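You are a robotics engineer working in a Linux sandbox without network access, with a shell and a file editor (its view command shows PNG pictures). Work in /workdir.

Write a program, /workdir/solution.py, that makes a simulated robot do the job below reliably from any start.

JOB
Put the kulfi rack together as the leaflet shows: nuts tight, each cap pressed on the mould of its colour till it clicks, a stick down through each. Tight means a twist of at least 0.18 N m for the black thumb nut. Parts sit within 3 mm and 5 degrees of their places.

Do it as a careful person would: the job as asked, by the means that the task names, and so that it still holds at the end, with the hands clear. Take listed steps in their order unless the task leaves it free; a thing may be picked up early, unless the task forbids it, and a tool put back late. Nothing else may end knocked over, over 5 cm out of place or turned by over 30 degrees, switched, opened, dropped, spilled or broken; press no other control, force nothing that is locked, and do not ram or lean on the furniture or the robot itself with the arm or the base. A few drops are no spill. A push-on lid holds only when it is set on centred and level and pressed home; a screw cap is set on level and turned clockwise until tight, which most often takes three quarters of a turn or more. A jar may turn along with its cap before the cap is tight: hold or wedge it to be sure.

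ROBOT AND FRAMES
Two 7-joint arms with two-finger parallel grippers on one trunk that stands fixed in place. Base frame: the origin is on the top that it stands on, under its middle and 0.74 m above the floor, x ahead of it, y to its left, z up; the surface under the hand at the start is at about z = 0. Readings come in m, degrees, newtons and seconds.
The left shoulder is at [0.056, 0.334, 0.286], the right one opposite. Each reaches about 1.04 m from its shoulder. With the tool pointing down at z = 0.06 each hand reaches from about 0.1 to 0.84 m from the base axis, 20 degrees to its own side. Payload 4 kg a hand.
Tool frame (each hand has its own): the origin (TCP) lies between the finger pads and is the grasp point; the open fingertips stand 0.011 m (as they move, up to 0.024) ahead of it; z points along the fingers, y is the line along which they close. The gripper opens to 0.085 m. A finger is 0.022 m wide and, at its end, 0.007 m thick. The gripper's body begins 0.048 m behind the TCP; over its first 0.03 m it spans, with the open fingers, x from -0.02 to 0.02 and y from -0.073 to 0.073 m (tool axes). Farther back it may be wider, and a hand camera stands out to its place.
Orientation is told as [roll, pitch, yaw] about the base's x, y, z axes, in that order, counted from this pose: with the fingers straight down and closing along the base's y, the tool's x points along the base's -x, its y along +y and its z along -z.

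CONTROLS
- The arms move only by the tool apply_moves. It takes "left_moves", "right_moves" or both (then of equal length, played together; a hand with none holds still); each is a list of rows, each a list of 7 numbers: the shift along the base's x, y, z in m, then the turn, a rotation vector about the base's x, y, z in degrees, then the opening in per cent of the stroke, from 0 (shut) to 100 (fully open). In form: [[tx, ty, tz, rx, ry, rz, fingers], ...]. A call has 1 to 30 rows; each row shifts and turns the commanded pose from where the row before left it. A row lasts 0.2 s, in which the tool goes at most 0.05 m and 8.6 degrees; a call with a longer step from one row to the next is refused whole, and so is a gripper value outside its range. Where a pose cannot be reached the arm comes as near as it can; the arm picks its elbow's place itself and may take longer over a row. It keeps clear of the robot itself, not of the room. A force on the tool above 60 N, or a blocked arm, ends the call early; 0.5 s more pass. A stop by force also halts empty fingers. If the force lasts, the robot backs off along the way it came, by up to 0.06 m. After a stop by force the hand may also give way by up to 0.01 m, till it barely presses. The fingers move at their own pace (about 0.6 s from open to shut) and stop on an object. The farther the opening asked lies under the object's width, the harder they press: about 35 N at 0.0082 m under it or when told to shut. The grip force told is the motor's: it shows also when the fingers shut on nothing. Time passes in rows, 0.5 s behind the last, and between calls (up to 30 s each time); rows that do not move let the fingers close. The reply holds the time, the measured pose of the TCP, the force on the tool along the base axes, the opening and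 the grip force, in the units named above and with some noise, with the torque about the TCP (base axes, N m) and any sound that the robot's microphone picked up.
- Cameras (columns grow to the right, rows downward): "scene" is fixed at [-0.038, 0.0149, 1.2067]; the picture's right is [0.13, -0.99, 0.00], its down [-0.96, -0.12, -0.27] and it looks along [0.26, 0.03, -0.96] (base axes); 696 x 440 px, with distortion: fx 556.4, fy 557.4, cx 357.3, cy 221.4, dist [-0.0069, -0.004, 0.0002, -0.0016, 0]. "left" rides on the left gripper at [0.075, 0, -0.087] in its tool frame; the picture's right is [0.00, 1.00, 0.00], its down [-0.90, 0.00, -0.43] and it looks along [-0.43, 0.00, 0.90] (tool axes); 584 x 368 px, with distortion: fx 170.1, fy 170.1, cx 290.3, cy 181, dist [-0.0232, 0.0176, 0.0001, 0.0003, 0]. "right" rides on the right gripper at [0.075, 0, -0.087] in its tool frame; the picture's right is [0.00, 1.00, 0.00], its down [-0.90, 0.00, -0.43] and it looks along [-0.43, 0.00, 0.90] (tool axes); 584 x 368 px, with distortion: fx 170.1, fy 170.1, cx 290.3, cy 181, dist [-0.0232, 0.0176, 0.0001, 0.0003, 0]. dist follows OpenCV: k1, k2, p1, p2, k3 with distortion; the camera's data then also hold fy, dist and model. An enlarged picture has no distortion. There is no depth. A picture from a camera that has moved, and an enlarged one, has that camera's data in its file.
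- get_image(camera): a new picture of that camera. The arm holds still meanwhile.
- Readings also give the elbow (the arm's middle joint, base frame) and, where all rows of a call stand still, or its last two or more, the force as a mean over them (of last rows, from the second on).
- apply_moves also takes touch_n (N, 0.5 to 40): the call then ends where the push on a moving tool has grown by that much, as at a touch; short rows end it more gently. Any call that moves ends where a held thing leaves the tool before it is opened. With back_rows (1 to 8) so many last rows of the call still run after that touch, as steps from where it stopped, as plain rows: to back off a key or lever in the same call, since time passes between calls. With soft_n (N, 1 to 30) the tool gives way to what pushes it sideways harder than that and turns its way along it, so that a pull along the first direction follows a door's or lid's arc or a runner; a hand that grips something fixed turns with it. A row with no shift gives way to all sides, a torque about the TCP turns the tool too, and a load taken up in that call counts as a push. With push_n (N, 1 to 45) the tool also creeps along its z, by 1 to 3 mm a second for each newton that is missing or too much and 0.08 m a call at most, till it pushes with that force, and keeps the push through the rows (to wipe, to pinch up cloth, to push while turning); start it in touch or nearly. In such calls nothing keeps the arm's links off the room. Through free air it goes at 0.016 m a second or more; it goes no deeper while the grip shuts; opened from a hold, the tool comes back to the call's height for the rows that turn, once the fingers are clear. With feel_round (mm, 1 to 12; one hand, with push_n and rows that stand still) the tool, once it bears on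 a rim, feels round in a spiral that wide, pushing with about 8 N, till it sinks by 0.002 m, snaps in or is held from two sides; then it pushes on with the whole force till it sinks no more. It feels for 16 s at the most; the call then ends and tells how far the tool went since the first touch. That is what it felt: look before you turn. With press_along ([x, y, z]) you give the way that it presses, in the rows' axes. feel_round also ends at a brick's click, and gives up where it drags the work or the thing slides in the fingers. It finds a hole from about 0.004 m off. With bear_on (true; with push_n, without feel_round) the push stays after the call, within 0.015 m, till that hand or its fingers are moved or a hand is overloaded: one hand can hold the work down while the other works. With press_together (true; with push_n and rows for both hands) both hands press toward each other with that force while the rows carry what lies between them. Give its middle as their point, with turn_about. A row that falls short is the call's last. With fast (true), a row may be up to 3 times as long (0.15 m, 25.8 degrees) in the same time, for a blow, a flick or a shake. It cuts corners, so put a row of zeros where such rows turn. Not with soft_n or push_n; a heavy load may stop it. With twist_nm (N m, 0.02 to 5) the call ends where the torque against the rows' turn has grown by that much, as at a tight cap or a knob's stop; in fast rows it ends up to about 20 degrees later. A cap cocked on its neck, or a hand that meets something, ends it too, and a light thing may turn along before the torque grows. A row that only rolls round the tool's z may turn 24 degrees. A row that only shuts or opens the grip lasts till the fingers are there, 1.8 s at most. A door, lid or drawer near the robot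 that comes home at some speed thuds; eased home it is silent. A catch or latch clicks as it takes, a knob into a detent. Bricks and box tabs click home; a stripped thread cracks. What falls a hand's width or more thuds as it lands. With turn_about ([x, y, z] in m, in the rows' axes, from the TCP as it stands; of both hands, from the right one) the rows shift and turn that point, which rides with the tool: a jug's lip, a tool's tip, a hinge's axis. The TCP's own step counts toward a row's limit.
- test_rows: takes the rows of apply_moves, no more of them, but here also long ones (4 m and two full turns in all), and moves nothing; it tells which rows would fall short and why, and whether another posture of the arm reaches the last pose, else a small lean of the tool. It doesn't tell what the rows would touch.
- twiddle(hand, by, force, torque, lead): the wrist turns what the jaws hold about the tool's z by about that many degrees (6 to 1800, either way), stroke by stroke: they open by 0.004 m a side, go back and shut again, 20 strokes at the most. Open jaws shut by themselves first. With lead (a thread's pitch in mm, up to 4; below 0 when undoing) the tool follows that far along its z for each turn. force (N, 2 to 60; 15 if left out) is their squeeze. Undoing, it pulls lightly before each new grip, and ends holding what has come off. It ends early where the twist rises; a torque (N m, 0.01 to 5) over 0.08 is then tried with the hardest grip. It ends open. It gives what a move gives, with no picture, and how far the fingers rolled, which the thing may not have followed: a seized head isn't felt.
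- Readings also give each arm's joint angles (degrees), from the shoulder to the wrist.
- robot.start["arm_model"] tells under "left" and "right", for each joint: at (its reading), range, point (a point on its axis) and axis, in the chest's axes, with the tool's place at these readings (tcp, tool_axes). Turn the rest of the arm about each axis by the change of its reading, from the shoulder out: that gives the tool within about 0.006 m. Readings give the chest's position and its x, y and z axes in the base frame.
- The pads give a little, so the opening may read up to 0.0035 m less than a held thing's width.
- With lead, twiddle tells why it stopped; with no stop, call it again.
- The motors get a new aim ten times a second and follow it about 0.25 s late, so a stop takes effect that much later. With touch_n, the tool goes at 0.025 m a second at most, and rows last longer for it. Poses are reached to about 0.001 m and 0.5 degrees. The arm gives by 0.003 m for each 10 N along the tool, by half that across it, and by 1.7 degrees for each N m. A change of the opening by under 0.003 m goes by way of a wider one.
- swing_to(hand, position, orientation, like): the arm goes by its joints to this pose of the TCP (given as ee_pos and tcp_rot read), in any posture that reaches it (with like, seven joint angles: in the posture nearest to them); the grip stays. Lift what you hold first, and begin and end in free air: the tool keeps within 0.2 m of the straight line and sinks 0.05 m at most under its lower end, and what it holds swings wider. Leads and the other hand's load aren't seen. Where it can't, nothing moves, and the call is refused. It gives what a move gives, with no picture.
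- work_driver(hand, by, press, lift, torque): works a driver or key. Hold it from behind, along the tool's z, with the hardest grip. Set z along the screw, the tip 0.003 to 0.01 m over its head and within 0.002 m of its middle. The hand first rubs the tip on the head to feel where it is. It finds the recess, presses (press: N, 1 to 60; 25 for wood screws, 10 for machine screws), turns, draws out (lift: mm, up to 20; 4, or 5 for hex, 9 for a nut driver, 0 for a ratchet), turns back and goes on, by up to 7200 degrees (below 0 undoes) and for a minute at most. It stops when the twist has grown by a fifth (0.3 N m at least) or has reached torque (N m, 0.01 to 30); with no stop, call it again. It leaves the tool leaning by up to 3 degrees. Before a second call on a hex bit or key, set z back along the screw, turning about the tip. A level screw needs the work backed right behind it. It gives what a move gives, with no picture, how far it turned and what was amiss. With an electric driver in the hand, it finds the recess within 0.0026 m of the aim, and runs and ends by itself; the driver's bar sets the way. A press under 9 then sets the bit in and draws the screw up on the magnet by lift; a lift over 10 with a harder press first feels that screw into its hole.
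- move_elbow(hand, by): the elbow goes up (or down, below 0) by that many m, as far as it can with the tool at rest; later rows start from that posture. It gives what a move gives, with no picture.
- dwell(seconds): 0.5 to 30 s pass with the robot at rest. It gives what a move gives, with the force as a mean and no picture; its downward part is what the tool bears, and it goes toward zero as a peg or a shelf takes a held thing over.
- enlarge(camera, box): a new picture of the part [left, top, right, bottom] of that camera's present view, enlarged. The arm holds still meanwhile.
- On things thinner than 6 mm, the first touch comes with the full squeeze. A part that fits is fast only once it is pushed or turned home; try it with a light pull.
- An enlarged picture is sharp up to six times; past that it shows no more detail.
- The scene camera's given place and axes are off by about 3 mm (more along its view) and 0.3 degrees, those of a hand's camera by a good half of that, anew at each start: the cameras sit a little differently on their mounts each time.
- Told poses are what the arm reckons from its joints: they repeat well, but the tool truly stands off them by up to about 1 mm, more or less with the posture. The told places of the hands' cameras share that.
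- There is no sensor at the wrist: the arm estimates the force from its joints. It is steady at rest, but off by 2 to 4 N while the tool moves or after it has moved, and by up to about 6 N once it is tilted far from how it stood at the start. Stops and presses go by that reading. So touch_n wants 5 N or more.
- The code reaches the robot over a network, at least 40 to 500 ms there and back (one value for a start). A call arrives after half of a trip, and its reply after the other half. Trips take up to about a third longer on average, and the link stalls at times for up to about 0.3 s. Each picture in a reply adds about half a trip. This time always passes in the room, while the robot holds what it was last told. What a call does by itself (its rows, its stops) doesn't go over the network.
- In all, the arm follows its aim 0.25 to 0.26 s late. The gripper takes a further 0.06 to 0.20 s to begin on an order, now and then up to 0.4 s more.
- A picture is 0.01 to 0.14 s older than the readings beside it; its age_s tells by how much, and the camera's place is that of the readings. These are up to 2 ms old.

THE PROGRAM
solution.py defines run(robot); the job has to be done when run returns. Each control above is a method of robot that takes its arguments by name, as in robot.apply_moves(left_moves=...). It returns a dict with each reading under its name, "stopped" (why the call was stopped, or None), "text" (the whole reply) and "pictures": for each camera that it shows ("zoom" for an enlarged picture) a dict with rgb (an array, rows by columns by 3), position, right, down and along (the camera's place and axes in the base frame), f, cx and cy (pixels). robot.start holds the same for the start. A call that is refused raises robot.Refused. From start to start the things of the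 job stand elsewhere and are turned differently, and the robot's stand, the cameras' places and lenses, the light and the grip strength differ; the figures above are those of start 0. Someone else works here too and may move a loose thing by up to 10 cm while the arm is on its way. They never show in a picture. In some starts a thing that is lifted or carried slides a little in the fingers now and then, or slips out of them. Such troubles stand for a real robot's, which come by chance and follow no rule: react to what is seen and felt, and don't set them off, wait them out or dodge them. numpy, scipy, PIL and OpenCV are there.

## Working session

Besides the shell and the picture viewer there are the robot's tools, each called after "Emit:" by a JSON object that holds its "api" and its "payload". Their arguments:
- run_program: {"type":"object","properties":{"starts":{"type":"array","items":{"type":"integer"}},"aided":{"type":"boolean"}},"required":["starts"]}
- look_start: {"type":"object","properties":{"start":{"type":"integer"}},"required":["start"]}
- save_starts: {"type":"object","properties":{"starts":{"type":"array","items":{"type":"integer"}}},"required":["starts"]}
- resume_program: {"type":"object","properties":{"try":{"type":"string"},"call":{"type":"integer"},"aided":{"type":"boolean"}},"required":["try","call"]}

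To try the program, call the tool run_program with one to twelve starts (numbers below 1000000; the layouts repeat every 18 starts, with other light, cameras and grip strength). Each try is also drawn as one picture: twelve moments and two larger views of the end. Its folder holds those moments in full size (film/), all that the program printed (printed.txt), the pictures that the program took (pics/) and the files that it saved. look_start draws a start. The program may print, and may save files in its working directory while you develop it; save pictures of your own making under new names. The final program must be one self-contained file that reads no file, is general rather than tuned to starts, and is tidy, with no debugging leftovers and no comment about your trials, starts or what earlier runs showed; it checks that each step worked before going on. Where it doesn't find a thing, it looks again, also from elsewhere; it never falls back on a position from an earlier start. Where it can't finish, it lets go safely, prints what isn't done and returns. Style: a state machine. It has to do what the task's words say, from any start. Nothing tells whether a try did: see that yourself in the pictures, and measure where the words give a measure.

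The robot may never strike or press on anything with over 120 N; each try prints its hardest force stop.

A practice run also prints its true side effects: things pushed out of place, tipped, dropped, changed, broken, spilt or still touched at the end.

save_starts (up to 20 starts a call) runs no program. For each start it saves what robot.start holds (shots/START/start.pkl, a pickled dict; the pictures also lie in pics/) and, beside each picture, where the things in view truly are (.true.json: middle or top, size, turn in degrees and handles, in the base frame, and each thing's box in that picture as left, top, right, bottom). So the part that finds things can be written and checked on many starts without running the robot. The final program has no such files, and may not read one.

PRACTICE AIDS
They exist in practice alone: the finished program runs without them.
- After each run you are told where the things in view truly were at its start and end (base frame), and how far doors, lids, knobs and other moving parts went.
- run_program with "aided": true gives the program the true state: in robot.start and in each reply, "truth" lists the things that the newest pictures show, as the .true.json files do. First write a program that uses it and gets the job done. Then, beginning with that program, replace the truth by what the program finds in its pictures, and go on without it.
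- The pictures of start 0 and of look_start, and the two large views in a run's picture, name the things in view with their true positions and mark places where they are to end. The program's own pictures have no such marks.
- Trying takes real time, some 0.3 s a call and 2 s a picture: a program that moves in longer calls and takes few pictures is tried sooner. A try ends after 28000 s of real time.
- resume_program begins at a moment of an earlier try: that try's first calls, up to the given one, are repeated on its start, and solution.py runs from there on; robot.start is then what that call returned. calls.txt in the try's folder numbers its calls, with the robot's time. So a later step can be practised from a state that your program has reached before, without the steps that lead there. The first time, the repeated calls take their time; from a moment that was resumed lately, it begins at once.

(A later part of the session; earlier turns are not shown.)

```bash
cd /workdir && cat src/70_job.py
```

```text
# ----------------------------------------------------------------------------------------------- the job

MOST_TRIES, MOST_SURVEYS, MOST_SETBACKS = 16, 4, 80  # the first two hold for each seat
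FIRM, LIGHT = 8 * MM, 3.5 * MM  # how far under a part's width the fingers are told to close
PITCH, THREAD = 1 * MM, 6 * MM  # of the studs: a nut starts this far above its place
TIGHT = 0.23                    # N m
SLIDE = 20 * MM                 # how far a stick may have slid down in the fingers unnoticed
# Where a hand looks over its side of the table: x, y and yaw as for the left one. The second round is from elsewhere.
STATIONS = ([(0.3, y, 90) for y in (0.58, 0.39, 0.2, 0.01)],
            [(0.1, 0.62, 270), (0.33, 0.66, 270), (0.33, 0.42, 270), (0.33, 0.18, 270), (0.18, 0.1, 200)])


class Step(Enum):
    PREPARE = auto()
    SURVEY = auto()
    INSPECT = auto()
    CHOOSE = auto()
    REACH = auto()
    GRASP = auto()
    CARRY = auto()
    AIM = auto()
    INSERT = auto()
    SCREW = auto()
    TIGHTEN = auto()
    PRESS = auto()
    SET_DOWN = auto()
    RELEASE = auto()
    VERIFY = auto()
    RECOVER = auto()
    REDIRECT = auto()
    FINISH = auto()
    DONE = auto()


FASTENINGS = {NUT: Step.SCREW, CAP: Step.PRESS}


@dataclass
class Effort:
    """What has been done about the seat that is being filled."""
    tries: int = 0
    surveys: int = 0
    presses: int = 0
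    misses: int = 0    # how often the part has missed its seat since it was taken
    turned: float = 0  # how far a nut has been run down
    shunned: list = field(default_factory=list)  # the arms and tool poses of the moves that went wrong


class Job:
    """A state machine: each step is a method that does its part, checks it, and names the next step."""

    def __init__(self, robot):
        self.link = Link(robot)
        self.arms = {side: Arm(self.link, side) for side in SIDES}
        self.table = Table()
        self.effort = Effort()
        self.move = None
        self.laden = False

    def run(self):
        step, setbacks = Step.PREPARE, 0
        while step is not Step.DONE:
            try:
                step = getattr(self, step.name.lower())()
            except Setback as setback:
                print(f"{step.name.lower()}: {setback}")
                setbacks += 1
                step = Step.RECOVER if setbacks < MOST_SETBACKS else Step.FINISH

    @property
    def seat(self):
        """The first empty seat in the leaflet's order."""
        return next((seat for seat in self.table.seats if not seat.part), None)

    @property
    def arm(self):
        return self.arms[self.move.side]

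    @property
    def target(self):
        """The tool pose that has the held part where it is to go."""
        return self.hand_for(self.move.spot or self.table.goal(self.seat), self.move.place)

    @property
    def clicked(self):
        return self.seat.shape is CAP and any(sound in self.link.heard for sound in ("snap", "click"))

    def tick_off(self, part):
        self.table.fill(self.seat, part)
        self.effort, self.link.heard = Effort(), ""

    # ------------------------------------------------------------------------------------------ moving

    def hand_for(self, pose, like):
        return hand_pose(self.move.part.shape, pose, self.move.grip, like)

    def space(self, arm):
        if self.laden and arm is self.arm:
            part = self.move.part
            return Space(self.table, arm.side, self.move.hold.width, [part], (part.shape, self.move.grip))
        return Space(self.table, arm.side, arm.opening)

    def finger_room(self):
        """The room that the hand has with its fingers open round the part."""
        return Space(self.table, self.move.side, self.move.hold.width + OPEN_BY, [self.move.part])

    def travel(self, arm, goal):
        legs = self.space(arm).route(arm.pose, goal)
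        if legs is None and not self.laden:
            self.park(arm)
            legs = self.space(arm).route(arm.pose, goal)
        if legs is None:
            raise Setback(f"the {arm.side} arm has no clear way")
        arm.follow(legs)

    def rise(self, arm):
        """Lifts the hand straight up, out from among the things."""
        arm.go(self.space(arm).above(arm.pose))

    def park(self, arm):
        rest = rest_pose(arm.side)
        if rows_needed(arm.pose, rest) > 1 and not arm.tangled:
            with suppress(Setback):
                arm.follow(self.space(arm).route(arm.pose, rest) or [])
        if rows_needed(arm.pose, rest) > 1 or arm.tangled or arm.elbow_offset > 0.05:
            arm.withdraw()

    def make_way_for(self, arm):
        for other in self.arms.values():
            if other is not arm or other.tangled:
                self.park(other)

    def tour(self, arm, stations):
        """Takes the open hand to each of the poses that it has a clear way to, and yields there."""
        arm.opening = STROKE
        for station in stations:
            legs = self.space(arm).route(arm.pose, station)
            if legs is not None:
                arm.follow(legs)
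                arm.true_camera()
                yield

    def check_grip(self):
        if not self.arm.holding:
            raise Setback(f"the {self.seat.name} is not in the fingers")

    def stroke_arc(self):
        return max(SHORTEST_ARC, self.finger_room().free_arc(self.move.place))

    def stroke_made(self):
        """How far the hand has turned clockwise from where a stroke begins."""
        return wrap(self.move.place.yaw - self.arm.pose.yaw - LONGEST_ARC / 2) + LONGEST_ARC / 2

    def turn_back(self):
        """Lets go of the nut and turns back to where a stroke begins."""
        arm = self.arm
        arm.play(arm.rows_opening(self.move.hold.width + 10 * MM) + arm.rows_screwing(-self.stroke_made()))

    def grip_nut(self, squeeze):
        """Takes the nut anew for a stroke, square and centred."""
        arm, move = self.arm, self.move
        self.turn_back()
        move.grip = grip_on(move.hold, move.lean)
        arm.play(arm.rows_along([[self.hand_for(move.part.pose, arm.pose)]]) + arm.rows_opening(move.hold.width - squeeze))
        self.check_grip()

    # ----------------------------------------------------------------------------------------- looking

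    def view_of(self, thing):
        return self.arm.view(thing.pose(thing.shape.skin))

    def sight(self, thing, views, name, start=None):
        if not self.table.track(thing, views, start or thing.pose):
            raise Setback(f"the {name} is not where it was expected")

    def sight_part(self):
        """Looks closely at the part to be taken, and brings the grasp up to date."""
        table, move, part = self.table, self.move, self.move.part
        self.sight(part, [self.view_of(part)], self.seat.name)
        if part.shape is STICK and table.hole_at(part.pose):
            # A stick leans a little in its hole. It is taken right over its foot, which is the end that has to be known.
            tray = table.trays[1]
            table.track(tray, [self.view_of(tray)], tray.pose)
            part.pose = table.hole_at(part.pose) or part.pose
        move.pick = off_the_floor(self.hand_for(part.pose, move.pick), move.hold.width, table.floor(move.pick.p))

    def sight_load(self, *also):
        """Measures how the part lies in the fingers, in a view that takes in these points too."""
        self.check_grip()
        move, part, tool = self.move, self.move.part, self.arm.pose
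        pivot, start = tool @ Pose(Z * (fingertip(move.hold.width) - 5 * MM)), tool @ move.grip
        view = self.arm.view(np.vstack([start(part.shape.corners), start(ring(28, 0)), *also]))
        if part.shape is STICK:
            match = fit(part, start, [view], (0.5, 2.5, 0.5), (0.3, 0.3, 0.3), frame=pivot)
            if abs(self.table.rack.pose.local(start.p)[1]) > 0.05:
                match.pose = swung_stick(view, match.pose, pivot, 0 if self.effort.misses else SLIDE)
        else:
            match = likelier(fit(part, start, [view], (4, 2.5, 1), (0.5, 30 * part.shape.radius, 0.5), frame=pivot),
                             fit(part, start, [view], (12, 2.5, 14), (1, 25, 1), frame=pivot))
        if match.support > SEEN:
            move.grip = tool.inverse @ match.pose
        part.pose = tool @ move.grip
        return view

    def sight_seat(self):
        """Looks at the held part and at the rack."""
        seat, rack = self.seat, self.table.rack
        close = self.sight_load(self.table.goal(seat).shifted(Z * seat.entry)(np.vstack([ring(28, 0), ring(28, -20)])))
        self.sight(rack, [close, self.view_of(rack)], "rack")
        if seat.on:
            self.sight(seat.on.part, [close], seat.on.name, self.table.goal(seat.on))

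    # ------------------------------------------------------------------------------------------- steps

    def prepare(self):
        """Brings both hands to their resting places, and trues their cameras."""
        for arm in sorted(self.arms.values(), key=lambda arm: -abs(arm.pose.p[1])):
            arm.withdraw()
            arm.true_camera()
        return Step.SURVEY

    def survey(self):
        """Looks over the whole table with both hands."""
        if self.effort.surveys == MOST_SURVEYS:
            return Step.FINISH
        stations = STATIONS[self.effort.surveys % 2]
        self.effort.surveys += 1
        views = []
        for arm in sorted(self.arms.values(), key=lambda arm: abs(arm.pose.p[1])):
            sign = SIDES[arm.side]
            poses = [Pose([x, y * sign, 0.25], hand_axes(yaw * sign)) for x, y, yaw in stations]
            views += [arm.view() for _ in self.tour(arm, poses)]
            self.park(arm)
        self.table.review(views)
        return Step.CHOOSE

    def inspect(self):
        """Looks from several sides at a place where a part may have fallen."""
        part = self.table.doubtful()[0]
        lead = part.leads.pop(0)
        part.looked_at.append(lead)
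        stations = {arm: Space(self.table, side, STROKE).viewpoints(lead) for side, arm in self.arms.items()}
        arm = max(stations, key=lambda arm: len(stations[arm]) - norm(arm.pose.p - lead))
        self.make_way_for(arm)
        surroundings = np.vstack([ring(part.shape.radius / MM + 50, z) for z in (0, 60)]) + lead * (1, 1, 0)
        views = [arm.view(surroundings) for _ in self.tour(arm, stations[arm])]
        if views and self.table.examine(part, lead, views) and part in self.table.loose_for(self.seat):
            if part.shape not in FASTENINGS and sits(part, self.table.goal(self.seat)):
                self.tick_off(part)
        return Step.CHOOSE

    def choose(self):
        """Plans the move of a part to the next seat."""
        if not self.seat or self.effort.tries >= MOST_TRIES:
            return Step.FINISH
        if not self.table.rack.found:
            return Step.SURVEY
        if self.table.doubtful():
            return Step.INSPECT
        goal, parts = self.table.goal(self.seat), self.table.loose_for(self.seat)
        for part in sorted((part for part in parts if part.found), key=lambda part: norm(part.pose.p - goal.p)):
            move = Planner(self.table, part, self.effort.shunned).move_to(goal)
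            if move:
                self.move, part.pose = move, move.source
                self.effort.tries += 1
                return Step.REACH
        return Step.SURVEY

    def reach(self):
        """Brings the open fingers down round the part, looking twice on the way."""
        move, arm = self.move, self.arm
        self.make_way_for(arm)
        arm.opening = move.hold.width + OPEN_BY
        self.travel(arm, self.space(arm).above(move.pick))
        if self.table.review([arm.view()], near=move.pick.p):
            return Step.CHOOSE
        self.sight_part()
        arm.approach(move.pick.shifted(Z * (move.hold.bite + 15 * MM)))
        self.sight_part()
        arm.settle(move.pick.shifted(Z * (move.hold.bite + 5 * MM)), MM)
        if not any(arm.lower(move.pick.p[2], step) < 3 * MM for step in (4 * MM, 2 * MM)):
            raise Setback(f"the fingers met something over the {self.seat.name}")
        arm.settle(move.pick, 0.6 * MM)
        if move.part.shape is STICK and move.part.pose.tilt > 60:
            arm.lower(move.pick.p[2] - 4 * MM, MM)  # a lying stick can only be taken with the fingertips on the floor
        return Step.GRASP

    def grasp(self):
        """Closes the fingers and lifts the part, unless it is on its seat already and only wants fastening."""
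        move, arm, seat = self.move, self.arm, self.seat
        arm.set_fingers(move.hold.width - FIRM)
        if not arm.holding or abs(arm.reading("width") - move.hold.width) > 3 * MM:
            raise Setback(f"the fingers have missed the {seat.name}")
        move.grip = arm.pose.inverse @ self.hand_for(move.part.pose, move.pick) @ move.grip
        move.grip.p[1] = 0
        off_seat = move.part.pose.p - self.table.goal(seat).p
        if seat.shape in FASTENINGS and norm(off_seat[:2]) < 4 * MM and off_seat[2] < seat.entry - 2 * MM:
            return FASTENINGS[seat.shape]
        self.laden, self.effort.turned, self.effort.misses = True, 0, 0
        out = self.table.way_out(move.part)
        if out.any():
            arm.play(arm.rows_along([[arm.pose.shifted(out + Z * MM)]], 4 * MM))
        arm.play(arm.rows_along([[arm.pose.shifted(Z * 12 * MM)], [self.space(arm).above(move.pick.shifted(out))]]))
        return Step.CARRY

    def carry(self):
        """Brings the part over the place where it is to go."""
        self.check_grip()
        self.travel(self.arm, self.space(self.arm).above(self.target, self.seat.entry))
        self.check_grip()
        return Step.SET_DOWN if self.move.spot else Step.AIM

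    def aim(self):
        """Measures the part and its seat with the same camera, from near by."""
        arm, seat = self.arm, self.seat
        if seat.shape in (GUIDE, STICK):
            # The guide hides the base, and a stick's tip shows badly over a cap, so the hand steps aside to look.
            space = self.space(arm)
            asides = [arm.pose.shifted(self.table.rack.pose.R @ Y * by) for by in (-0.09, 0.09, -0.06, 0.06)]
            asides.sort(key=lambda pose: -space.gap(pose))
            self.travel(arm, next((pose for pose in asides if space.route(arm.pose, pose)), arm.pose))
        self.sight_seat()
        if self.finger_room().cost(self.target, seat.shape is NUT) == np.inf:
            raise Setback(f"the hand has no room to put in the {seat.name}")
        if seat.shape in (GUIDE, STICK):
            self.travel(arm, self.space(arm).above(self.target, seat.entry))
        if seat.shape is GUIDE:
            self.sight_load()
        else:
            arm.approach(self.target.shifted(Z * (seat.entry + 18 * MM)))
            self.sight_seat()
        return Step.INSERT

    def insert(self):
        """Lowers the part into its seat, feeling round for the opening if it stops short."""
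        arm, move, seat, target = self.arm, self.move, self.seat, self.target
        if seat.shape is STICK:
            # One that keeps missing is tried to either side, the ways it can swing in the grip.
            target = target.shifted(np.cross(target.R @ Y, Z) * (0, 0, 4, -4, 7, -7)[self.effort.misses % 6] * MM)
        self.link.heard = ""
        arm.settle(target.shifted(Z * (seat.entry + 3 * MM)), 0.35 * MM if seat.shape in (GUIDE, NUT) else 0.6 * MM)
        self.check_grip()
        home = target.p[2] + THREAD * (seat.shape is NUT)
        allowed = max(2.5 * MM, seat.entry / 5, 5 * MM * (seat.shape is CAP))
        if seat.entry > 0.02:
            arm.lower(home + 6 * MM, 4.5 * MM)
        for spiral in (0,) if seat.shape is STICK else (0, 0, 3):
            if spiral:
                arm.play([arm.row()] * 2, push_n=8, feel_round=spiral, press_along=[0, 0, -1])
            arm.lower(home - 2.5 * MM, 1.5 * MM)
            if self.clicked or arm.pose.p[2] - home < allowed:
                return FASTENINGS.get(seat.shape, Step.RELEASE)
        self.effort.misses += 1
        if seat.shape is STICK:
            # Its tip stands on the cap, which tells how far it has slid.
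            slid = (arm.pose @ move.grip).p[2] - seat.on.part.pose(2 * CAP.middle)[2]
            move.grip = move.grip @ Pose(-Z * max(0, slid))
        raise Setback(f"the {seat.name} does not go down into its seat")

    def screw(self):
        """Starts the nut on its thread and runs it down in a light grip, which slips once the nut is home."""
        arm, effort, nut = self.arm, self.effort, self.move.part
        nut.pose, self.laden = Pose((arm.pose @ self.move.grip).p), False
        arc, home = self.stroke_arc(), self.table.goal(self.seat).p[2]
        if not effort.turned:
            count = int(np.clip(arc - self.stroke_made(), 8, 120) / 8)
            arm.play([arm.row((0, 0, 0, 0, 0, -8))] * count, push_n=5, turn_about=(nut.pose.p - arm.pose.p).tolist())
            effort.turned = 8 * count
        while effort.turned < 1.1 * 360 * THREAD / PITCH:
            nut.pose = nut.pose.at_height(max(home, nut.pose.p[2] - PITCH * arc / 360))
            self.grip_nut(LIGHT)
            arm.play(arm.rows_screwing(arc), twist_nm=2 * TIGHT)
            effort.turned += max(30, self.stroke_made())
        return Step.TIGHTEN

    def tighten(self):
        """Turns the nut on in a firm grip, and a little past the twist, until that is felt twice running."""
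        arm, felt = self.arm, 0
        for _ in range(16):
            self.grip_nut(FIRM)
            felt = felt + 1 if arm.play(arm.rows_screwing(SHORTEST_ARC, 8), twist_nm=TIGHT) else 0
            if felt:
                arm.play(arm.rows_screwing(12, 4.5), twist_nm=2 * TIGHT)
            if felt == 2:
                self.turn_back()
                return Step.RELEASE
        self.effort.turned = 0
        raise Setback(f"the {self.seat.name} does not come tight")

    def press(self):
        """Presses the cap on, harder each time, until it clicks."""
        self.effort.presses += 1
        self.laden = False
        for force in (12, 20, 30):
            self.arm.play([self.arm.row()] * 3, push_n=force, press_along=[0, 0, -1])
            if self.clicked:
                break
        return Step.RELEASE

    def set_down(self):
        """Stands the part on a free spot of the table."""
        self.sight_load()
        self.arm.approach(self.target.shifted(Z * 15 * MM))
        if not any(self.arm.lower(self.target.p[2] - MM, step) < 5 * MM for step in (2 * MM, MM)):
            raise Setback("the spot on the table is not free")
        return Step.RELEASE

    def release(self):
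        """Opens the fingers and lifts them clear."""
        arm, move = self.arm, self.move
        move.part.pose, self.laden = arm.pose @ move.grip, False
        arm.set_fingers(move.hold.width + OPEN_BY)
        self.rise(arm)
        if move.spot and move.spot.tilt + move.source.tilt > 10:
            move.part.leads = [move.part.middle]
        return Step.CHOOSE if move.spot else Step.VERIFY

    def verify(self):
        """Checks that the part sits in its place: a cap by its click, and all else by looking."""
        table, seat, part = self.table, self.seat, self.move.part
        if not self.clicked:
            views = [self.arm.view(table.goal(seat)(part.shape.corners))]
            if seat.shape is not GUIDE:
                self.sight(table.rack, views + [self.view_of(table.rack)], "rack")
            self.sight(part, views, seat.name, table.goal(seat))
            if not sits(part, table.goal(seat)):
                self.effort.turned = 0
                raise Setback(f"the {seat.name} does not sit in its place")
            # A cap that sits right down after three hard presses has clicked unheard.
            if seat.shape is CAP and self.effort.presses < 3:
                raise Setback(f"the {seat.name} has not clicked")
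        self.tick_off(part)
        return Step.CHOOSE

    def recover(self):
        """Lifts the hand clear and looks round."""
        if not (self.move and self.seat):
            return Step.SURVEY
        arm, move = self.arm, self.move
        self.effort.shunned += [(arm.side, move.pick), (arm.side, move.place)]
        if self.clicked:
            return Step.RELEASE
        if self.laden:
            move.part.pose = arm.pose @ move.grip
            self.laden = move.part.found = arm.holding
        if not self.laden:
            move.part.leads = [move.part.middle]
            arm.set_fingers(max(move.hold.width, arm.reading("width") * arm.holding) + OPEN_BY)
        with suppress(Setback):
            self.rise(arm)
        if self.laden:
            self.sight_load()
        self.table.review([arm.view()], near=arm.pose.p, held=move.part if self.laden else None)
        return Step.REDIRECT if self.laden else Step.CHOOSE

    def redirect(self):
        """Plans anew for a part that is still held. One that can stand is put down now and then, to be taken afresh."""
        effort = self.effort
        effort.tries += 1
        again = self.table.rack.found and effort.tries < MOST_TRIES and (effort.tries % 3 or self.seat.shape is STICK)
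        planner = Planner(self.table, self.move.part, effort.shunned)
        move = planner.redirect(self.move, self.table.goal(self.seat) if again else None)
        if move and effort.tries < MOST_TRIES + 3:
            self.move = move
            return Step.CARRY
        self.put_down_here()
        return Step.SURVEY

    def put_down_here(self):
        """Lowers the held part until it rests on whatever is under it, and lets go."""
        self.arm.lower(0, 3 * MM)
        self.release()

    def finish(self):
        """Puts down what is still held, takes the hands away and tells what is left undone."""
        with suppress(Setback):
            if self.laden:
                self.put_down_here()
        for arm in self.arms.values():
            with suppress(Setback):
                self.park(arm)
        undone = [seat.name for seat in self.table.seats if not seat.part]
        print("Not done: " + ", ".join(undone) if undone else "The kulfi rack is put together.")
        return Step.DONE


def run(robot):
    Job(robot).run()
```

```bash
cd /workdir && cat dev/devmain.py dev/h_slip.py dev/s.sh dev/l.sh dev/r.py dev/ed.py; ls runs | tail -30
```

```text
# ======================================================================================= DEV WRAPPER
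import pickle, time, traceback, base64, zlib, io
np.set_printoptions(precision=1, suppress=True, linewidth=200)
NM = {v: k for k, v in list(globals().items()) if isinstance(v, Shape)}
_LOG = None
def log(*a):
    global _LOG
    if _LOG is None: _LOG = open('log.txt', 'w')
    print(*a, file=_LOG, flush=True)
_print = print
def fp(p): return f"{np.round(p.p*1000,1)} yaw {p.yaw:.1f} tilt {p.tilt:.1f}"
class _P(pickle.Pickler):
    def persistent_id(s, o):
        if isinstance(o, Shape): return NM[o]
        if isinstance(o, type) and globals().get(o.__name__) is o: return o.__name__
class _U(pickle.Unpickler):
    def persistent_load(s, n): return globals()[n]
def dump_state(job):
    f = io.BytesIO(); d = {k: v for k, v in job.__dict__.items() if k not in ('link', 'arms')}
    _P(f).dump((d, {s: {k: v for k, v in a.__dict__.items() if k not in ('link', 'lens')} for s, a in job.arms.items()})); return zlib.compress(f.getvalue())
def load_state(job, b):
    d, arms = _U(io.BytesIO(zlib.decompress(b))).load(); job.__dict__.update(d)
    for s in arms: job.arms[s].__dict__.update(arms[s])
class Rec:
    def __init__(s, robot):
        s.r = robot; s.start = robot.start; s.Refused = robot.Refused; s.n = 0; s.f = open('rec.pkl', 'wb'); s.truth = None; s.t = 0
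        s.put('start', {}, robot.start)
    def put(s, name, kw, r):
        r = dict(r); r['pictures'] = {c: {k: v for k, v in p.items() if k != 'rgb'} for c, p in r.get('pictures', {}).items()}
        pickle.dump((s.n, name, kw, r), s.f); s.f.flush()
    def __getattr__(s, name):
        def f(**kw):
            s.n += 1
            try: r = getattr(s.r, name)(**kw)
            except s.Refused as e:
                s.put(name, kw, {'refused': str(e)}); raise
            s.put(name, kw, r); s.t = r.get('t', s.t)
            if r.get('truth'): s.truth = r['truth']
            g = {k: v for k, v in kw.items() if not k.endswith('_moves')}
            if name not in ('enlarge', 'get_image') and (r.get('stopped') or r.get('heard') or g):
                h = kw.get('hand') or ('left' if 'left_moves' in kw else 'right')
                log(f"    #{s.n} {name} {g if name=='apply_moves' else ''} -> {fp(tool_pose(r,h))} F {r[h+'_contact_force']} w {r[h+'_width']} g {r[h+'_gripper_force']} q3 {r[h+'_joint angles'][2]} heard {r.get('heard')} stop {(r.get('stopped') or '')[:150]}")
            return r
        return f
REC = None
def vs_truth(thing, pose):
    if not (REC and REC.truth): return ''
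    T = REC.truth['things'] if isinstance(REC.truth, dict) else REC.truth
    m = pose(thing.shape.middle); t = min(T, key=lambda t: norm(m - t['centre']))
    return f"| {t['name']} err {np.round((m - t['centre'])*1000,1)} tilt {t.get('tilt')}" if norm(m - t['centre']) < .03 else '| no truth near'
def _wrap(cls, name, after):
    old = getattr(cls, name)
    def f(self, *a, **k):
        t0 = time.process_time(); r = old(self, *a, **k); after(self, r, time.process_time() - t0, *a, **k); return r
    setattr(cls, name, f)
_fit = fit; _quiet = [0]
def fit(thing, start, views, shift, swing, others=(), frame=None):
    m = _fit(thing, start, views, shift, swing, others, frame)
    if not _quiet[0]: log(f"      #{REC.n if REC else 0} fit {NM.get(thing.shape,'pads')} {thing.look} {shift} s {m.support:.2f} n {m.shown} d {np.round((m.pose(thing.shape.middle)-start(thing.shape.middle))*1000,1)} {fp(m.pose)} {vs_truth(thing, m.pose)}")
    return m
_review = Table.review
def review(self, views, *a, **k):
    before = {t: (t.found, t.pose) for t in self.things}; _quiet[0] += 1; t0 = time.process_time()
    try: r = _review(self, views, *a, **k)
    finally: _quiet[0] -= 1
    for t in self.things:
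        if before[t] != (t.found, t.pose) or not t.found:
            _quiet[0] += 1; s = follow_up(t, t.pose, views, self.others(t)).support if t.found else 0; _quiet[0] -= 1
            log('    review', NM[t.shape], t.look, f"{fp(t.pose)} s {s:.2f}" if t.found else 'MISSING')
    log(f'    review took {time.process_time()-t0:.1f}')
    return r
Table.review = review
_examine = Table.examine
def examine(self, part, lead, views):
    _quiet[0] += 1; t0 = time.process_time()
    try: r = _examine(self, part, lead, views)
    finally: _quiet[0] -= 1
    log(f'    #{REC.n} examine {len(views)}v lead {np.round(lead*1e3)} {time.process_time()-t0:.0f}s', f'mid {np.round(part.middle*1e3)} tilt {part.pose.tilt:.0f} {vs_truth(part, part.pose)}' if r else 'NOTHING')
    return r
Table.examine = examine
_wrap(Planner, 'move_to', lambda s, m, dt, *a: log(f"    plan {dt:.1f}s", m and f"{m.side} cost {m.cost:.1f} w {m.hold.width} pick {fp(m.pick)} place {fp(m.place)} spot {m.spot and fp(m.spot)}"))
def _step(name):
    old = getattr(Job, name)
    def f(self):
        log(f"[{REC.t:.0f}s #{REC.n}] {name.upper()} {self.seat.name if self.seat else ''}")
        pickle.dump((REC.n, 'STATE', name, dump_state(self)), REC.f)
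        if HOOK:
            r = HOOK(self, name)
            if r: return r
        try: return old(self)
        except Setback as e:
            log('  !! SETBACK', e, {s: a.reading('joint angles').tolist() for s, a in self.arms.items()}); _print(f'[{REC.t:.0f}s #{REC.n}]', end=' '); raise
    setattr(Job, name, f)
for _s in Step:
    if _s is not Step.DONE: _step(_s.name.lower())
HOOK = None; RESUME = None
def run(robot):
    global REC
    REC = Rec(robot)
    try:
        if RESUME:
            REC.start = dict(REC.start, pictures={s: dict(f=170.1, cx=290.3, cy=181., rgb=np.zeros((368, 584, 3))) for s in SIDES})
            job = Job(REC); load_state(job, base64.b64decode(RESUME[1])); job.prepare = lambda: Step[RESUME[0].upper()]
        else: job = Job(REC)
        job.run()
    except Exception:
        log(traceback.format_exc()); _print(traceback.format_exc()[-900:])
    _print('t', REC.t, 'calls', REC.n, 'cpu', round(time.process_time()))


# ---- practice: drops every part once, skips the screwing, and gives up single seats
P_SLIP = {GUIDE: .8, NUT: .6, MOULD: .3, CAP: .3, STICK: 1}; COLLECT = False
class S: job = None; step = None; seat = None; when = None; rng = None; fallen = None; results = []
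_get = Rec.__getattr__
def _getattr(s, name):
    f = _get(s, name)
    if name != 'apply_moves': return f
    def g(**kw):
        job = S.job
        if job and job.laden and S.when == S.step and len(kw) == 1 and (S.step != 'aim' or S.rng.random() < .6 or job.seat.shape is not STICK):
            (key, rows), = kw.items(); i = int(S.rng.integers(S.step == 'grasp', len(rows))); S.when = None
            wide = 100 * (job.move.hold.width + .012) / STROKE
            f(**{key: rows[:i] + [r[:6] + [wide] for r in (rows + [[0] * 7] * 2)[i:i + 3]]})
            r = dict(f(**{key: [[0] * 6 + rows[0][6:]]})); r['stopped'] = 'the held thing left the tool (practice)'
            S.fallen = job.move.part; S.results.append([job.seat.name, S.step, REC.n]); log('  ** SLIP', job.seat.name, S.step, i, len(rows))
            return r
        return f(**kw)
    return g
Rec.__getattr__ = _getattr
def _fallen(job, part):
    out = []
    for cam in ('scene', job.move.side):
        T = job.link.call('get_image', camera=cam)['truth']; T = T['things'] if isinstance(T, dict) else T
        for t in T:
            n = t['name']; sh = GUIDE if 'guide' in n else NUT if 'nut' in n else STICK if 'stick' in n else CAP if 'cap' in n else MOULD if 'mould' in n else None
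            if sh is part.shape and (sh not in (CAP, MOULD) or part.look in n) and all(norm(o.middle - t['centre']) > .015 for o in job.table.others(part) if o.shape is sh and o.pose.tilt < 10 and (o in job.table.fitted() or o in S.known)):
                out.append(t)
    return min(out, key=lambda t: norm(job.arm.pose.p - t['centre']), default=None)
def HOOK(job, name):
    S.job, S.step = job, name
    if S.rng is None: S.rng = np.random.default_rng(int(job.link.robot.start['pictures']['left']['rgb'].sum()) + SEED)
    if job.seat is not S.seat:
        if S.results and len(S.results[-1]) < 5 and S.seat and S.results[-1][0] == S.seat.name: S.results[-1].append(f'OK@{REC.n}' if S.seat.part else f'FAIL@{REC.n}'); log('  ** RESULT', *S.results[-1])
        S.seat = job.seat
        S.when = S.rng.choice(['grasp', 'carry', 'aim'], p=[.2, .6, .2]) if job.seat and S.rng.random() < P_SLIP[job.seat.shape] else None
    if name == 'grasp': S.known = job.table.others(job.move.part)
    if name == 'choose' and S.fallen:
        part, S.fallen = S.fallen, None; t = _fallen(job, part); arm = job.arm; ns = []
        S.results[-1].append(t and f"{np.round(np.array(t['centre'])*1e3).astype(int)} t{t.get('tilt')}")
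        if t and COLLECT:
            c = np.array(t['centre']); y0 = arm.pose.yaw; done = []
            for yaw in (0, 100, -100, 180, 50, -50):
                R = hand_axes(y0 + yaw); pose = Pose(np.r_[c[:2] + S.rng.normal(0, .02, 2), .21], R); sp = job.space(arm)
                if len(done) < 3 and all(abs(wrap(yaw - d)) > 70 for d in done) and sp.admits(pose, .02) and (legs := sp.route(arm.pose, pose)) is not None:
                    with suppress(Setback):
                        arm.follow(legs); arm.view(); arm.view(c + (part.shape.radius + .03) * np.array([X, -X, Y, -Y])); ns.append(REC.n); done.append(yaw)
        log('  ** COLLECT', ns, t); pickle.dump((REC.n, 'STATE', 'collect', dump_state(job)), REC.f)
    if name == 'screw':
        job.arm.play([job.arm.row((0, 0, 0, 0, 0, -8))] * int(min(job.stroke_arc(), 150) / 8), push_n=5, turn_about=((job.arm.pose @ job.move.grip).p - job.arm.pose.p).tolist())
        job.release(); job.table.fill(job.seat, job.move.part); job.effort = Effort(); return Step.CHOOSE
    if name == 'survey' and job.effort.surveys == 2 or name == 'choose' and job.effort.tries >= 8: name = 'finish'
    if name == 'finish' and job.seat:
        if job.laden:
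            with suppress(Setback): job.put_down_here()
        s = job.seat; job.laden = False; job.effort = Effort()
        gone = [x for x in job.table.seats if not x.part and (x is s or s.shape in (MOULD, CAP) and s.look in x.name or s.shape is GUIDE and x.shape is NUT)]
        job.table.seats = [x for x in job.table.seats if x not in gone]
        return Step.CHOOSE
_print0 = _print
def _print(*a, **k):
    if 'end' not in k:
        for r in S.results: _print0(*r)
        _print0(*a)
SEED = 0
def print(*a, **k):
    if 'file' in k: _print0(*a, **k)
#!/bin/bash
# dev/s.sh run from to : recovery-level log
dev/l.sh $1 $2 $3 400 | grep -E "SETBACK|examine|plan |SURVEY|review [A-Z]|SLIP|COLLECT|RESULT" | sed -E -e "s/\{'left.*//; s/([0-9])\.[0-9]*( |\])/\1\2/g; s/ yaw (-?[0-9]+) tilt / y\1 t/g; s/\*\* COLLECT.*'centre': (\[[^]]*\]).*/TRUE \1/; s/\[ /[/g; s/ \]/]/g" | cut -c1-${4:-150}
#!/bin/bash
# dev/l.sh run from to : compact log between call numbers
awk -v a=$2 -v b=$3 '{ if (match($0,/#[0-9]+/)) n=substr($0,RSTART+1,RLENGTH-1)+0; if (n>=a && n<=b) print }' runs/*$1/log.txt | grep -v "review took 0" | sed -e 's/  */ /g' -e 's/bamboo//g; s/kulfi rack base//; s/stopped in row.*asked.*/STOP/; s/stopped in row.*as was.*/STOP/; s/apply_moves//; s/heard None//; s/black thumb//; s/kulfi//' | cut -c1-${4:-190}
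# helpers for recorded runs
exec(open('/workdir/dev/v.py').read())
import io,zlib,json,os,base64
NM={v:k for k,v in list(globals().items()) if isinstance(v,Shape)}
def fp(p): return f"{np.round(p.p*1000,1)} yaw {p.yaw:.1f} tilt {p.tilt:.1f}"
class _U(pickle.Unpickler):
    def persistent_load(s,n): return globals()[n]
class Run:
    def __init__(s,d):
        s.d=glob.glob(f'/workdir/runs/*{d}')[-1]; s.calls={}; s.states=[]; f=open(s.d+'/rec.pkl','rb'); s.pic={}
        pics=sorted(glob.glob(s.d+'/pics/*_zoom.png'),key=lambda p:int(os.path.basename(p).split('_')[0]))
        while True:
            try: n,name,kw,r=pickle.load(f)
            except Exception: break
            if name=='STATE': s.states.append((n,kw,r)); continue
            s.calls[n]=(name,kw,r)
            if name=='enlarge' and 'refused' not in r and len(s.pic)<len(pics): s.pic[n]=pics[len(s.pic)]
    def readings(s,n):
        while 'left_ee_pos' not in s.calls[n][2]: n-=1
        return s.calls[n][2]
    def state(s,n):
        k,name,b=[x for x in s.states if x[0]<=n][-1]; d,arms=_U(io.BytesIO(zlib.decompress(b))).load(); d['arms']=arms; d['step']=name; d['n']=k; return d
    def picture(s,n): return dict(s.calls[n][2]['pictures']['zoom'],rgb=cv2.imread(s.pic[n])[...,::-1])
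    def side(s,n):
        kw=s.calls[n][1]; return kw.get('camera') or kw.get('hand') or ('left' if 'left_moves' in kw else 'right')
    def tool(s,n): return tool_pose(s.readings(n),s.side(n))
    def view(s,n,off=None):
        h=s.side(n); off=s.state(max(n,12))['arms'][h]['eye_offset'] if off is None else off
        return View(s.picture(n),h,Pose(s.tool(n).R@off)).without(robot_solids(s.readings(n),h))
    def truth(s,n):
        T=s.calls[n][2].get('truth') or []; return T['things'] if isinstance(T,dict) else T
    def show(s,a,b):
        for n in range(a,b+1):
            name,kw,r=s.calls[n]; h=s.side(n)
            if name=='enlarge': print(n,'enlarge'); continue
            if 'refused' in r: print(n,name,r); continue
            rows=np.array(kw.get(h+'_moves',[[0]*7]))
            print(n,h[0],len(rows),(rows[:,:3].sum(0)*1e3).round(1),rows[:,3:6].sum(0).round(),round(rows[-1,6]),'->',fp(tool_pose(r,h)),np.round(r[h+'_joint angles']).astype(int),'F',r[h+'_contact_force'],r[h+'_width'],[l[:260] for l in r['text'].split('\n') if not l.startswith(('left','right','chest','t:'))] or '')
def sub(f,a,b,n=1):
    f='/workdir/'+(f if '/' in f else [p for p in __import__('glob').glob('src/'+f+'*',root_dir='/workdir')][0])
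    s=open(f).read(); assert s.count(a)>=1,(f,a); assert n==0 or s.count(a)==n,(f,a,s.count(a)); open(f,'w').write(s.replace(a,b))
def between(f,a,b,new):
    f='/workdir/'+(f if '/' in f else [p for p in __import__('glob').glob('src/'+f+'*',root_dir='/workdir')][0])
    s=open(f).read(); i=s.index(a); j=s.index(b,i+1) if b else len(s); open(f,'w').write(s[:i]+new+s[j:])
028_start6
028_start9
029_start1
029_start11
029_start12
029_start17
029_start4
029_start6
031_start18
031_start19
031_start20
031_start25
031_start26
031_start28
031_start31
031_start32
032_start21
032_start22
032_start23
032_start24
032_start27
032_start29
032_start33
032_start34
033_start21
033_start22
033_start23
033_start30
033_start34
033_start35
```

```bash
cd /workdir && echo "--- s22"; dev/s.sh 033_start22 587 805 170; echo "--- s23"; dev/s.sh 033_start23 674 928 170
```

```text
--- s22
 review STICK  [257 17 2] y-112 t90 s 0.69
 TRUE [0.231, -0.044, 0]
 #600 examine 4v lead [232 -42 2] 15s mid [233 -41 3] tilt 89 |  stick err [2 2 0] tilt 90
 plan 4.0s left cost 1 w 0 pick [248 -6 25] y66 t179 place [346 -73 25] y45 t180 spot [274 -146 2] y45 t90.0
 #638 examine 4v lead [320 -101 3] 12s mid [320 -99 3] tilt 89 |  stick err [1 0 0] tilt 90
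 plan 1.1s left cost 12 w 0 pick [352 -67 25] y44 t144 place [164 -35 124] y-165 t125 spot None
 !! SETBACK the rack is not where it was expected 
 review RACK bright MISSING
[1426s #664] SURVEY stick for the pink cap
 review RACK bright MISSING
[1470s #686] SURVEY stick for the pink cap
 review RACK bright [151 -104 0] y-91 t0 s 0.44
 review CAP pink [153 -17 70] y-91 t0 s 0.09
 review MOULD pink [153 -17 8] y-91 t0 s 0.24
 review CAP green [152 -75 70] y-91 t0 s 0.09
 review MOULD green [152 -75 8] y-91 t0 s 0.15
 review CAP orange [150 -133 70] y-91 t0 s 0.10
 review MOULD orange [150 -133 8] y-91 t0 s 0.14
 review CAP blue [149 -191 70] y-91 t0 s 0.12
 review MOULD blue [149 -191 8] y-91 t0 s 0.04
 review NUT black [148 -229 53] y-91 t0 s 0.13
 review NUT black [154 20 53] y-91 t0 s 0.11
 #719 examine 4v lead [319 -102 3] 16s mid [321 -101 2] tilt 90 |  stick err [3 1 0] tilt 90
 plan 1.7s left cost 15 w 0 pick [288 -133 25] y-135 t145 place [161 -8 123] y-129 t125 spot None
 !! SETBACK the fingers have missed the stick for the pink cap 
 review STICK  [308 -71 2] y44 t90 s 0.62
 #743 examine 4v lead [354 -25 2] 13s mid [356 -25 2] tilt 91 |  stick err [1 0 0] tilt 90
 plan 10.8s left cost 4 w 0 pick [383 1 25] y44 t179 place [346 -73 25] y45 t180 spot [274 -146 2] y45 t90.0
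 #771 examine 4v lead [320 -100 2] 15s mid [320 -99 3] tilt 90 |  stick err [1 1 1] tilt 90
 plan 1.3s left cost 17 w 0 pick [353 -66 25] y44 t144 place [165 -19 123] y170 t125 spot None
 !! SETBACK the rack is not where it was expected 
 !! SETBACK the rack is not where it was expected 
 review RACK bright MISSING
 ** RESULT stick for the pink cap carry 587 [231 -44 2] t90 FAIL@805
[1749s #805] SURVEY stick for the green cap
--- s23
 review STICK  MISSING
 TRUE [0.284, 0.078, 0]
 #687 examine 4v lead [342 -242 69] 15s NOTHING
 #695 examine 4v lead [349 -322 69] 16s NOTHING
 #703 examine 4v lead [284 79 206] 17s NOTHING
 plan 46.8s None
[1402s #703] SURVEY stick for the orange cap
 review STICK  [282 87 8] y-0 t2 s 0.54
 #733 examine 4v lead [184 -687 2] 13s NOTHING
 #742 examine 4v lead [158 -621 55] 13s NOTHING
 plan 40.3s None
[1518s #742] SURVEY stick for the orange cap
 review STICK  [281 74 8] y0 t4 s 0.70
 #774 examine 4v lead [76 -704 2] 15s NOTHING
 #782 examine 4v lead [78 -758 65] 14s mid [53 -758 1] tilt 89 | no truth near
 plan 40.8s None
 plan 34.4s right cost 8 w 0 pick [53 -796 25] y90 t179 place [326 -73 25] y-135 t180 spot [254 -146 2] y45 t90.0
 !! SETBACK the fingers have missed the stick for the orange cap 
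 #803 examine 4v lead [52 -758 1] 13s mid [53 -770 0] tilt 91 | no truth near
 plan 38.7s None
 plan 40.0s right cost 13 w 0 pick [53 -807 25] y90 t179 place [326 -73 25] y-135 t180 spot [254 -146 2] y45 t90.0
 !! SETBACK the fingers have missed the stick for the orange cap 
 #825 examine 4v lead [52 -769 0] 11s mid [54 -762 1] tilt 91 | no truth near
 plan 37.9s None
 plan 34.3s right cost 18 w 0 pick [53 -768 26] y90 t155 place [304 -95 26] y-135 t155 spot [254 -146 2] y45 t90.0
 !! SETBACK the fingers have missed the stick for the orange cap 
 #846 examine 4v lead [52 -762 1] 14s mid [54 -763 0] tilt 91 | no truth near
 plan 39.9s None
 plan 33.6s right cost 21 w 0 pick [53 -801 25] y90 t179 place [326 -73 25] y-135 t180 spot [254 -146 2] y45 t90.0
 !! SETBACK the fingers have missed the stick for the orange cap 
 #870 examine 4v lead [52 -763 0] 14s mid [54 -759 1] tilt 89 | no truth near
 plan 40.1s None
 plan 34.4s right cost 25 w 0 pick [53 -765 26] y90 t155 place [304 -95 26] y-135 t155 spot [254 -146 2] y45 t90.0
 !! SETBACK the fingers have missed the stick for the orange cap 
 #891 examine 4v lead [52 -759 1] 13s mid [54 -757 1] tilt 89 | no truth near
 plan 31.9s None
 plan 31.3s right cost 28 w 0 pick [53 -794 25] y90 t179 place [326 -73 25] y-135 t180 spot [254 -146 2] y45 t90.0
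 !! SETBACK the fingers have missed the stick for the orange cap 
 #913 examine 4v lead [52 -756 1] 13s mid [53 -755 0] tilt 89 | no truth near
 plan 41.4s None
 plan 40.0s right cost 33 w 0 pick [53 -760 26] y90 t155 place [304 -95 26] y-135 t155 spot [254 -146 2] y45 t90.0
 !! SETBACK the fingers have missed the stick for the orange cap 
 ** RESULT stick for the orange cap carry 674 [284 78 77] t7 FAIL@928
```

```bash
cd /workdir && dev/l.sh 033_start22 638 668 200; dev/l.sh 033_start22 719 740 200;  dev/l.sh 033_start22 771 805 200
```

```text
 #638 examine 4v lead [ 320. -101. 3.] 12s mid [320. -99. 3.] tilt 89 |  stick err [1.7 0.5 0.8] tilt 90
[1363s #638] CHOOSE stick for the pink cap
 plan 1.1s left cost 12.6 w 0.005 pick [352.7 -67.1 25.3] yaw 44.5 tilt 144.3 place [164.9 -35.2 124. ] yaw -165.1 tilt 125.2 spot None
[1363s #638] REACH stick for the pink cap
 #641 fit STICK  (8, 8, 1) s 0.72 n 271 d [-0.1 -1.1 -0.1] [ 273.3 -146.2 2.6] yaw -135.4 tilt 89.9 |  stick err [ 1.6 -0.6 0.7] tilt 90
 #642  {'touch_n': 12} -> [352.3 -67.8 80.3] yaw 44.8 tilt 145.3 F [-1.3, -1.5, 0.1] w 0.0213 g 0.2 q3 -26.1  stop 
 #643 fit STICK  (8, 8, 1) s 0.68 n 271 d [ 0.2 0.3 -0.1] [ 273.6 -146. 2.3] yaw -135.3 tilt 89.7 |  stick err [ 1.8 -0.3 0.6] tilt 90
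 #645  {'touch_n': 7} -> [352.4 -68.2 26.1] yaw 44.3 tilt 145.3 F [-1.6, -1.4, 3.3] w 0.0213 g 0.1 q3 -25.1  stop 
 #647  {'touch_n': 7} -> [352.6 -67.7 26.1] yaw 44.9 tilt 145.3 F [-1.3, -0.9, 2.4] w 0.0213 g 0.0 q3 -25.3  stop STOP
[1391s #647] GRASP stick for the pink cap
[1395s #649] CARRY stick for the pink cap
[1401s #651] AIM stick for the pink cap
 #653 fit STICK  (0.5, 2.5, 0.5) s 0.72 n 183 d [-0. 0.1 -0. ] [ 64.1 -36.1 142.5] yaw -165.3 tilt 0.5 |  stick err [-0.4 0.9 1.5] tilt 0
 #654 fit RACK bright (8, 8, 3) s 0.07 n 57 d [-6.6 0.4 0.3] [ 144.4 -124.9 1.2] yaw -93.2 tilt 0.2 |  err [-4.6 0.1 1.4] tilt 0
 !! SETBACK the rack is not where it was expected {'left': [46.1, 26.4, -1.9, 110.7, -46.6, 79.8, -38.2], 'right': [-63.9, 15.0, 2.1, 104.0, -0.5, 60.9, 1.1]}
[1403s #654] RECOVER stick for the pink cap
 #656 fit STICK  (0.5, 2.5, 0.5) s 0.72 n 183 d [-0.2 0.6 -0. ] [ 64. -35.6 179.2] yaw -165.5 tilt 0.5 |  stick err [-0.6 0.4 1.2] tilt 0
 review RACK bright MISSING
 review took 1.5
[1405s #657] REDIRECT stick for the pink cap
[1405s #657] CARRY stick for the pink cap
[1415s #659] SET_DOWN stick for the pink cap
 #660 fit STICK  (0.5, 2.5, 0.5) s 0.65 n 183 d [-0.2 0.2 0. ] [ 273.5 -145.1 132.1] yaw 45.0 tilt 89.8 |  stick err [ 1.4 0.8 -0.8] tilt 90
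 #661  {'touch_n': 12} -> [351.1 -68.3 40.7] yaw 45.2 tilt 144.9 F [-1.1, -0.6, 1.3] w 0.0049 g 22.5 q3 -22.1  stop 
 #662  {'touch_n': 7} -> [351.5 -68.7 26.2] yaw 45.2 tilt 144.9 F [-2.7, -1.4, 3.4] w 0.0049 g 22.0 q3 -22.3  stop 
[1423s #662] RELEASE stick for the pink cap
[1426s #664] CHOOSE stick for the pink cap
[1426s #664] SURVEY stick for the pink cap
 review RACK bright MISSING
 review took 3.4
 #719 examine 4v lead [ 319. -102. 3.] 16s mid [ 321. -101. 2.] tilt 90 |  stick err [3.3 1.1 0.4] tilt 90
[1536s #719] CHOOSE stick for the pink cap
 plan 1.7s left cost 15.0 w 0.005 pick [ 288.3 -133.1 25.4] yaw -135.7 tilt 145.0 place [161.5 -8. 123.2] yaw -129.8 tilt 125.0 spot None
[1536s #719] REACH stick for the pink cap
 #725 fit STICK  (8, 8, 1) s 0.61 n 271 d [-3.4 -0.8 -0.1] [364.1 -56. 2.1] yaw -135.3 tilt 89.7 |  stick err [-0.1 0.3 0.4] tilt 90
 #726  {'touch_n': 12} -> [ 284.8 -134.7 80.5] yaw -135.5 tilt 145.4 F [0.1, -1.5, 0.1] w 0.0213 g 0.1 q3 -3.5  stop 
 #727 fit STICK  (8, 8, 1) s 0.81 n 271 d [-0. -0.2 -0. ] [364. -56.2 2. ] yaw -135.2 tilt 89.7 |  stick err [-0.1 0.1 0.4] tilt 90
 #729  {'touch_n': 7} -> [ 285.3 -134.1 26.4] yaw -135.0 tilt 145.3 F [-0.5, 0.0, 3.9] w 0.0213 g 0.4 q3 -3.7  stop 
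 #731  {'touch_n': 7} -> [ 285.2 -134.2 26.4] yaw -135.4 tilt 145.0 F [-0.2, -0.6, 1.1] w 0.0206 g 0.0 q3 -3.5  stop STOP
[1581s #731] GRASP stick for the pink cap
 !! SETBACK the fingers have missed the stick for the pink cap {'left': [78.4, 60.6, -3.7, 71.9, 32.4, 72.9, -142.1], 'right': [-56.2, 15.1, 11.6, 104.2, -3.3, 61.4, 3.8]}
[1582s #732] RECOVER stick for the pink cap
 review STICK  [308.2 -71.1 2.9] yaw 44.6 tilt 90.5 s 0.62
 review took 5.3
[1586s #735] CHOOSE stick for the pink cap
[1586s #735] INSPECT stick for the pink cap
 #771 examine 4v lead [ 320. -100. 2.] 15s mid [320. -99. 3.] tilt 90 |  stick err [1.4 1.2 1.1] tilt 90
[1671s #771] CHOOSE stick for the pink cap
 plan 1.3s left cost 17.9 w 0.005 pick [353.2 -66.5 25.3] yaw 44.6 tilt 144.7 place [165.9 -19.8 123.2] yaw 170.2 tilt 125.0 spot None
[1671s #771] REACH stick for the pink cap
 #773 move_elbow -> [353.6 -66.5 124. ] yaw 44.6 tilt 144.7 F [-1.6, -1.4, 0.7] w 0.0213 g 0.1 q3 -6.6  stop 
 #775 fit STICK  (8, 8, 1) s 0.74 n 271 d [-0.1 -1.1 -0.1] [ 274.1 -145.8 2.5] yaw -135.2 tilt 89.5 |  stick err [1.2 0. 1. ] tilt 90
 #776  {'touch_n': 12} -> [352.8 -67.1 80.1] yaw 45.0 tilt 145.6 F [-1.1, -1.9, 1.5] w 0.0213 g 0.0 q3 -7.4  stop 
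 #777 fit STICK  (8, 8, 1) s 0.74 n 271 d [-0.1 -0.1 -0.1] [ 274. -145.8 1.7] yaw -135.3 tilt 88.9 |  stick err [ 1.1 -0.1 0.9] tilt 90
 #779  {'touch_n': 7} -> [352.8 -68.3 26.3] yaw 44.5 tilt 146.0 F [-1.3, -1.2, 2.3] w 0.0213 g 0.3 q3 -8.1  stop 
 #781  {'touch_n': 7} -> [353. -67.9 26.3] yaw 44.9 tilt 146.0 F [-1.6, -0.7, 1.1] w 0.0213 g 0.1 q3 -8.2  stop STOP
[1706s #781] GRASP stick for the pink cap
[1709s #783] CARRY stick for the pink cap
[1715s #785] AIM stick for the pink cap
 #787 fit STICK  (0.5, 2.5, 0.5) s 0.62 n 182 d [ 0. 0.1 -0. ] [ 62.9 -15.5 142.2] yaw 170.1 tilt 0.3 |  stick err [-0.2 0.8 1.2] tilt 1
 #788 fit RACK bright (8, 8, 3) s 0.00 n 0 d [0. 0. 0.] [ 151.3 -104.7 0.1] yaw -91.4 tilt 0.0 | green  mould err [ 1.3 -7.7 -11.6] tilt 0
 !! SETBACK the rack is not where it was expected {'left': [66.9, 35.0, 18.3, 96.0, -40.4, 99.9, -25.7], 'right': [-56.2, 15.1, 11.7, 104.1, -3.3, 61.5, 3.8]}
[1717s #788] RECOVER stick for the pink cap
 #790 fit STICK  (0.5, 2.5, 0.5) s 0.63 n 184 d [ 0. -0.2 -0. ] [ 63.1 -15.4 179.7] yaw 170.1 tilt 0.3 |  stick err [0. 1. 0.7] tilt 1
[1719s #791] REDIRECT stick for the pink cap
[1719s #791] CARRY stick for the pink cap
[1723s #792] AIM stick for the pink cap
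 #794 fit STICK  (0.5, 2.5, 0.5) s 0.69 n 185 d [ 0.1 -0.2 -0. ] [242.5 -20.3 142.5] yaw -159.8 tilt 0.4 |  stick err [-0.1 0.8 0.5] tilt 1
 #795 fit RACK bright (8, 8, 3) s 0.24 n 816 d [3.3 0.9 0.4] [ 154.6 -103.8 0.5] yaw -91.1 tilt 0.0 | green  mould err [ 4.6 -6.8 -11.2] tilt 0
 !! SETBACK the rack is not where it was expected {'left': [46.7, 39.9, 27.9, 89.2, -48.2, 105.0, -27.9], 'right': [-56.1, 15.1, 11.7, 104.2, -3.3, 61.4, 3.8]}
[1724s #795] RECOVER stick for the pink cap
 #797 fit STICK  (0.5, 2.5, 0.5) s 0.72 n 183 d [ 0.2 -0.6 -0. ] [243.2 -20.2 179.8] yaw -159.7 tilt 0.1 |  stick err [ 0.2 0.8 -0.2] tilt 1
 review RACK bright MISSING
 review took 2.1
[1727s #798] REDIRECT stick for the pink cap
[1727s #798] CARRY stick for the pink cap
[1737s #800] SET_DOWN stick for the pink cap
 #801 fit STICK  (0.5, 2.5, 0.5) s 0.57 n 183 d [ 0.8 -0.8 -0. ] [ 275. -147.6 132.2] yaw 45.2 tilt 89.9 |  stick err [0.8 0.5 0.3] tilt 90
 #802  {'touch_n': 12} -> [351.6 -67.3 39.9] yaw 45.1 tilt 145.0 F [-1.4, -0.9, 0.5] w 0.0049 g 23.3 q3 -5.4  stop 
 #803  {'touch_n': 7} -> [351.6 -67.3 26.3] yaw 45.1 tilt 145.0 F [-1.4, -0.2, 5.2] w 0.0049 g 23.5 q3 -6.0  stop 
[1745s #803] RELEASE stick for the pink cap
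[1749s #805] CHOOSE stick for the pink cap
[1749s #805] CHOOSE stick for the green cap
 ** RESULT stick for the pink cap carry 587 [231 -44 2] t90 FAIL@805
[1749s #805] SURVEY stick for the green cap
```

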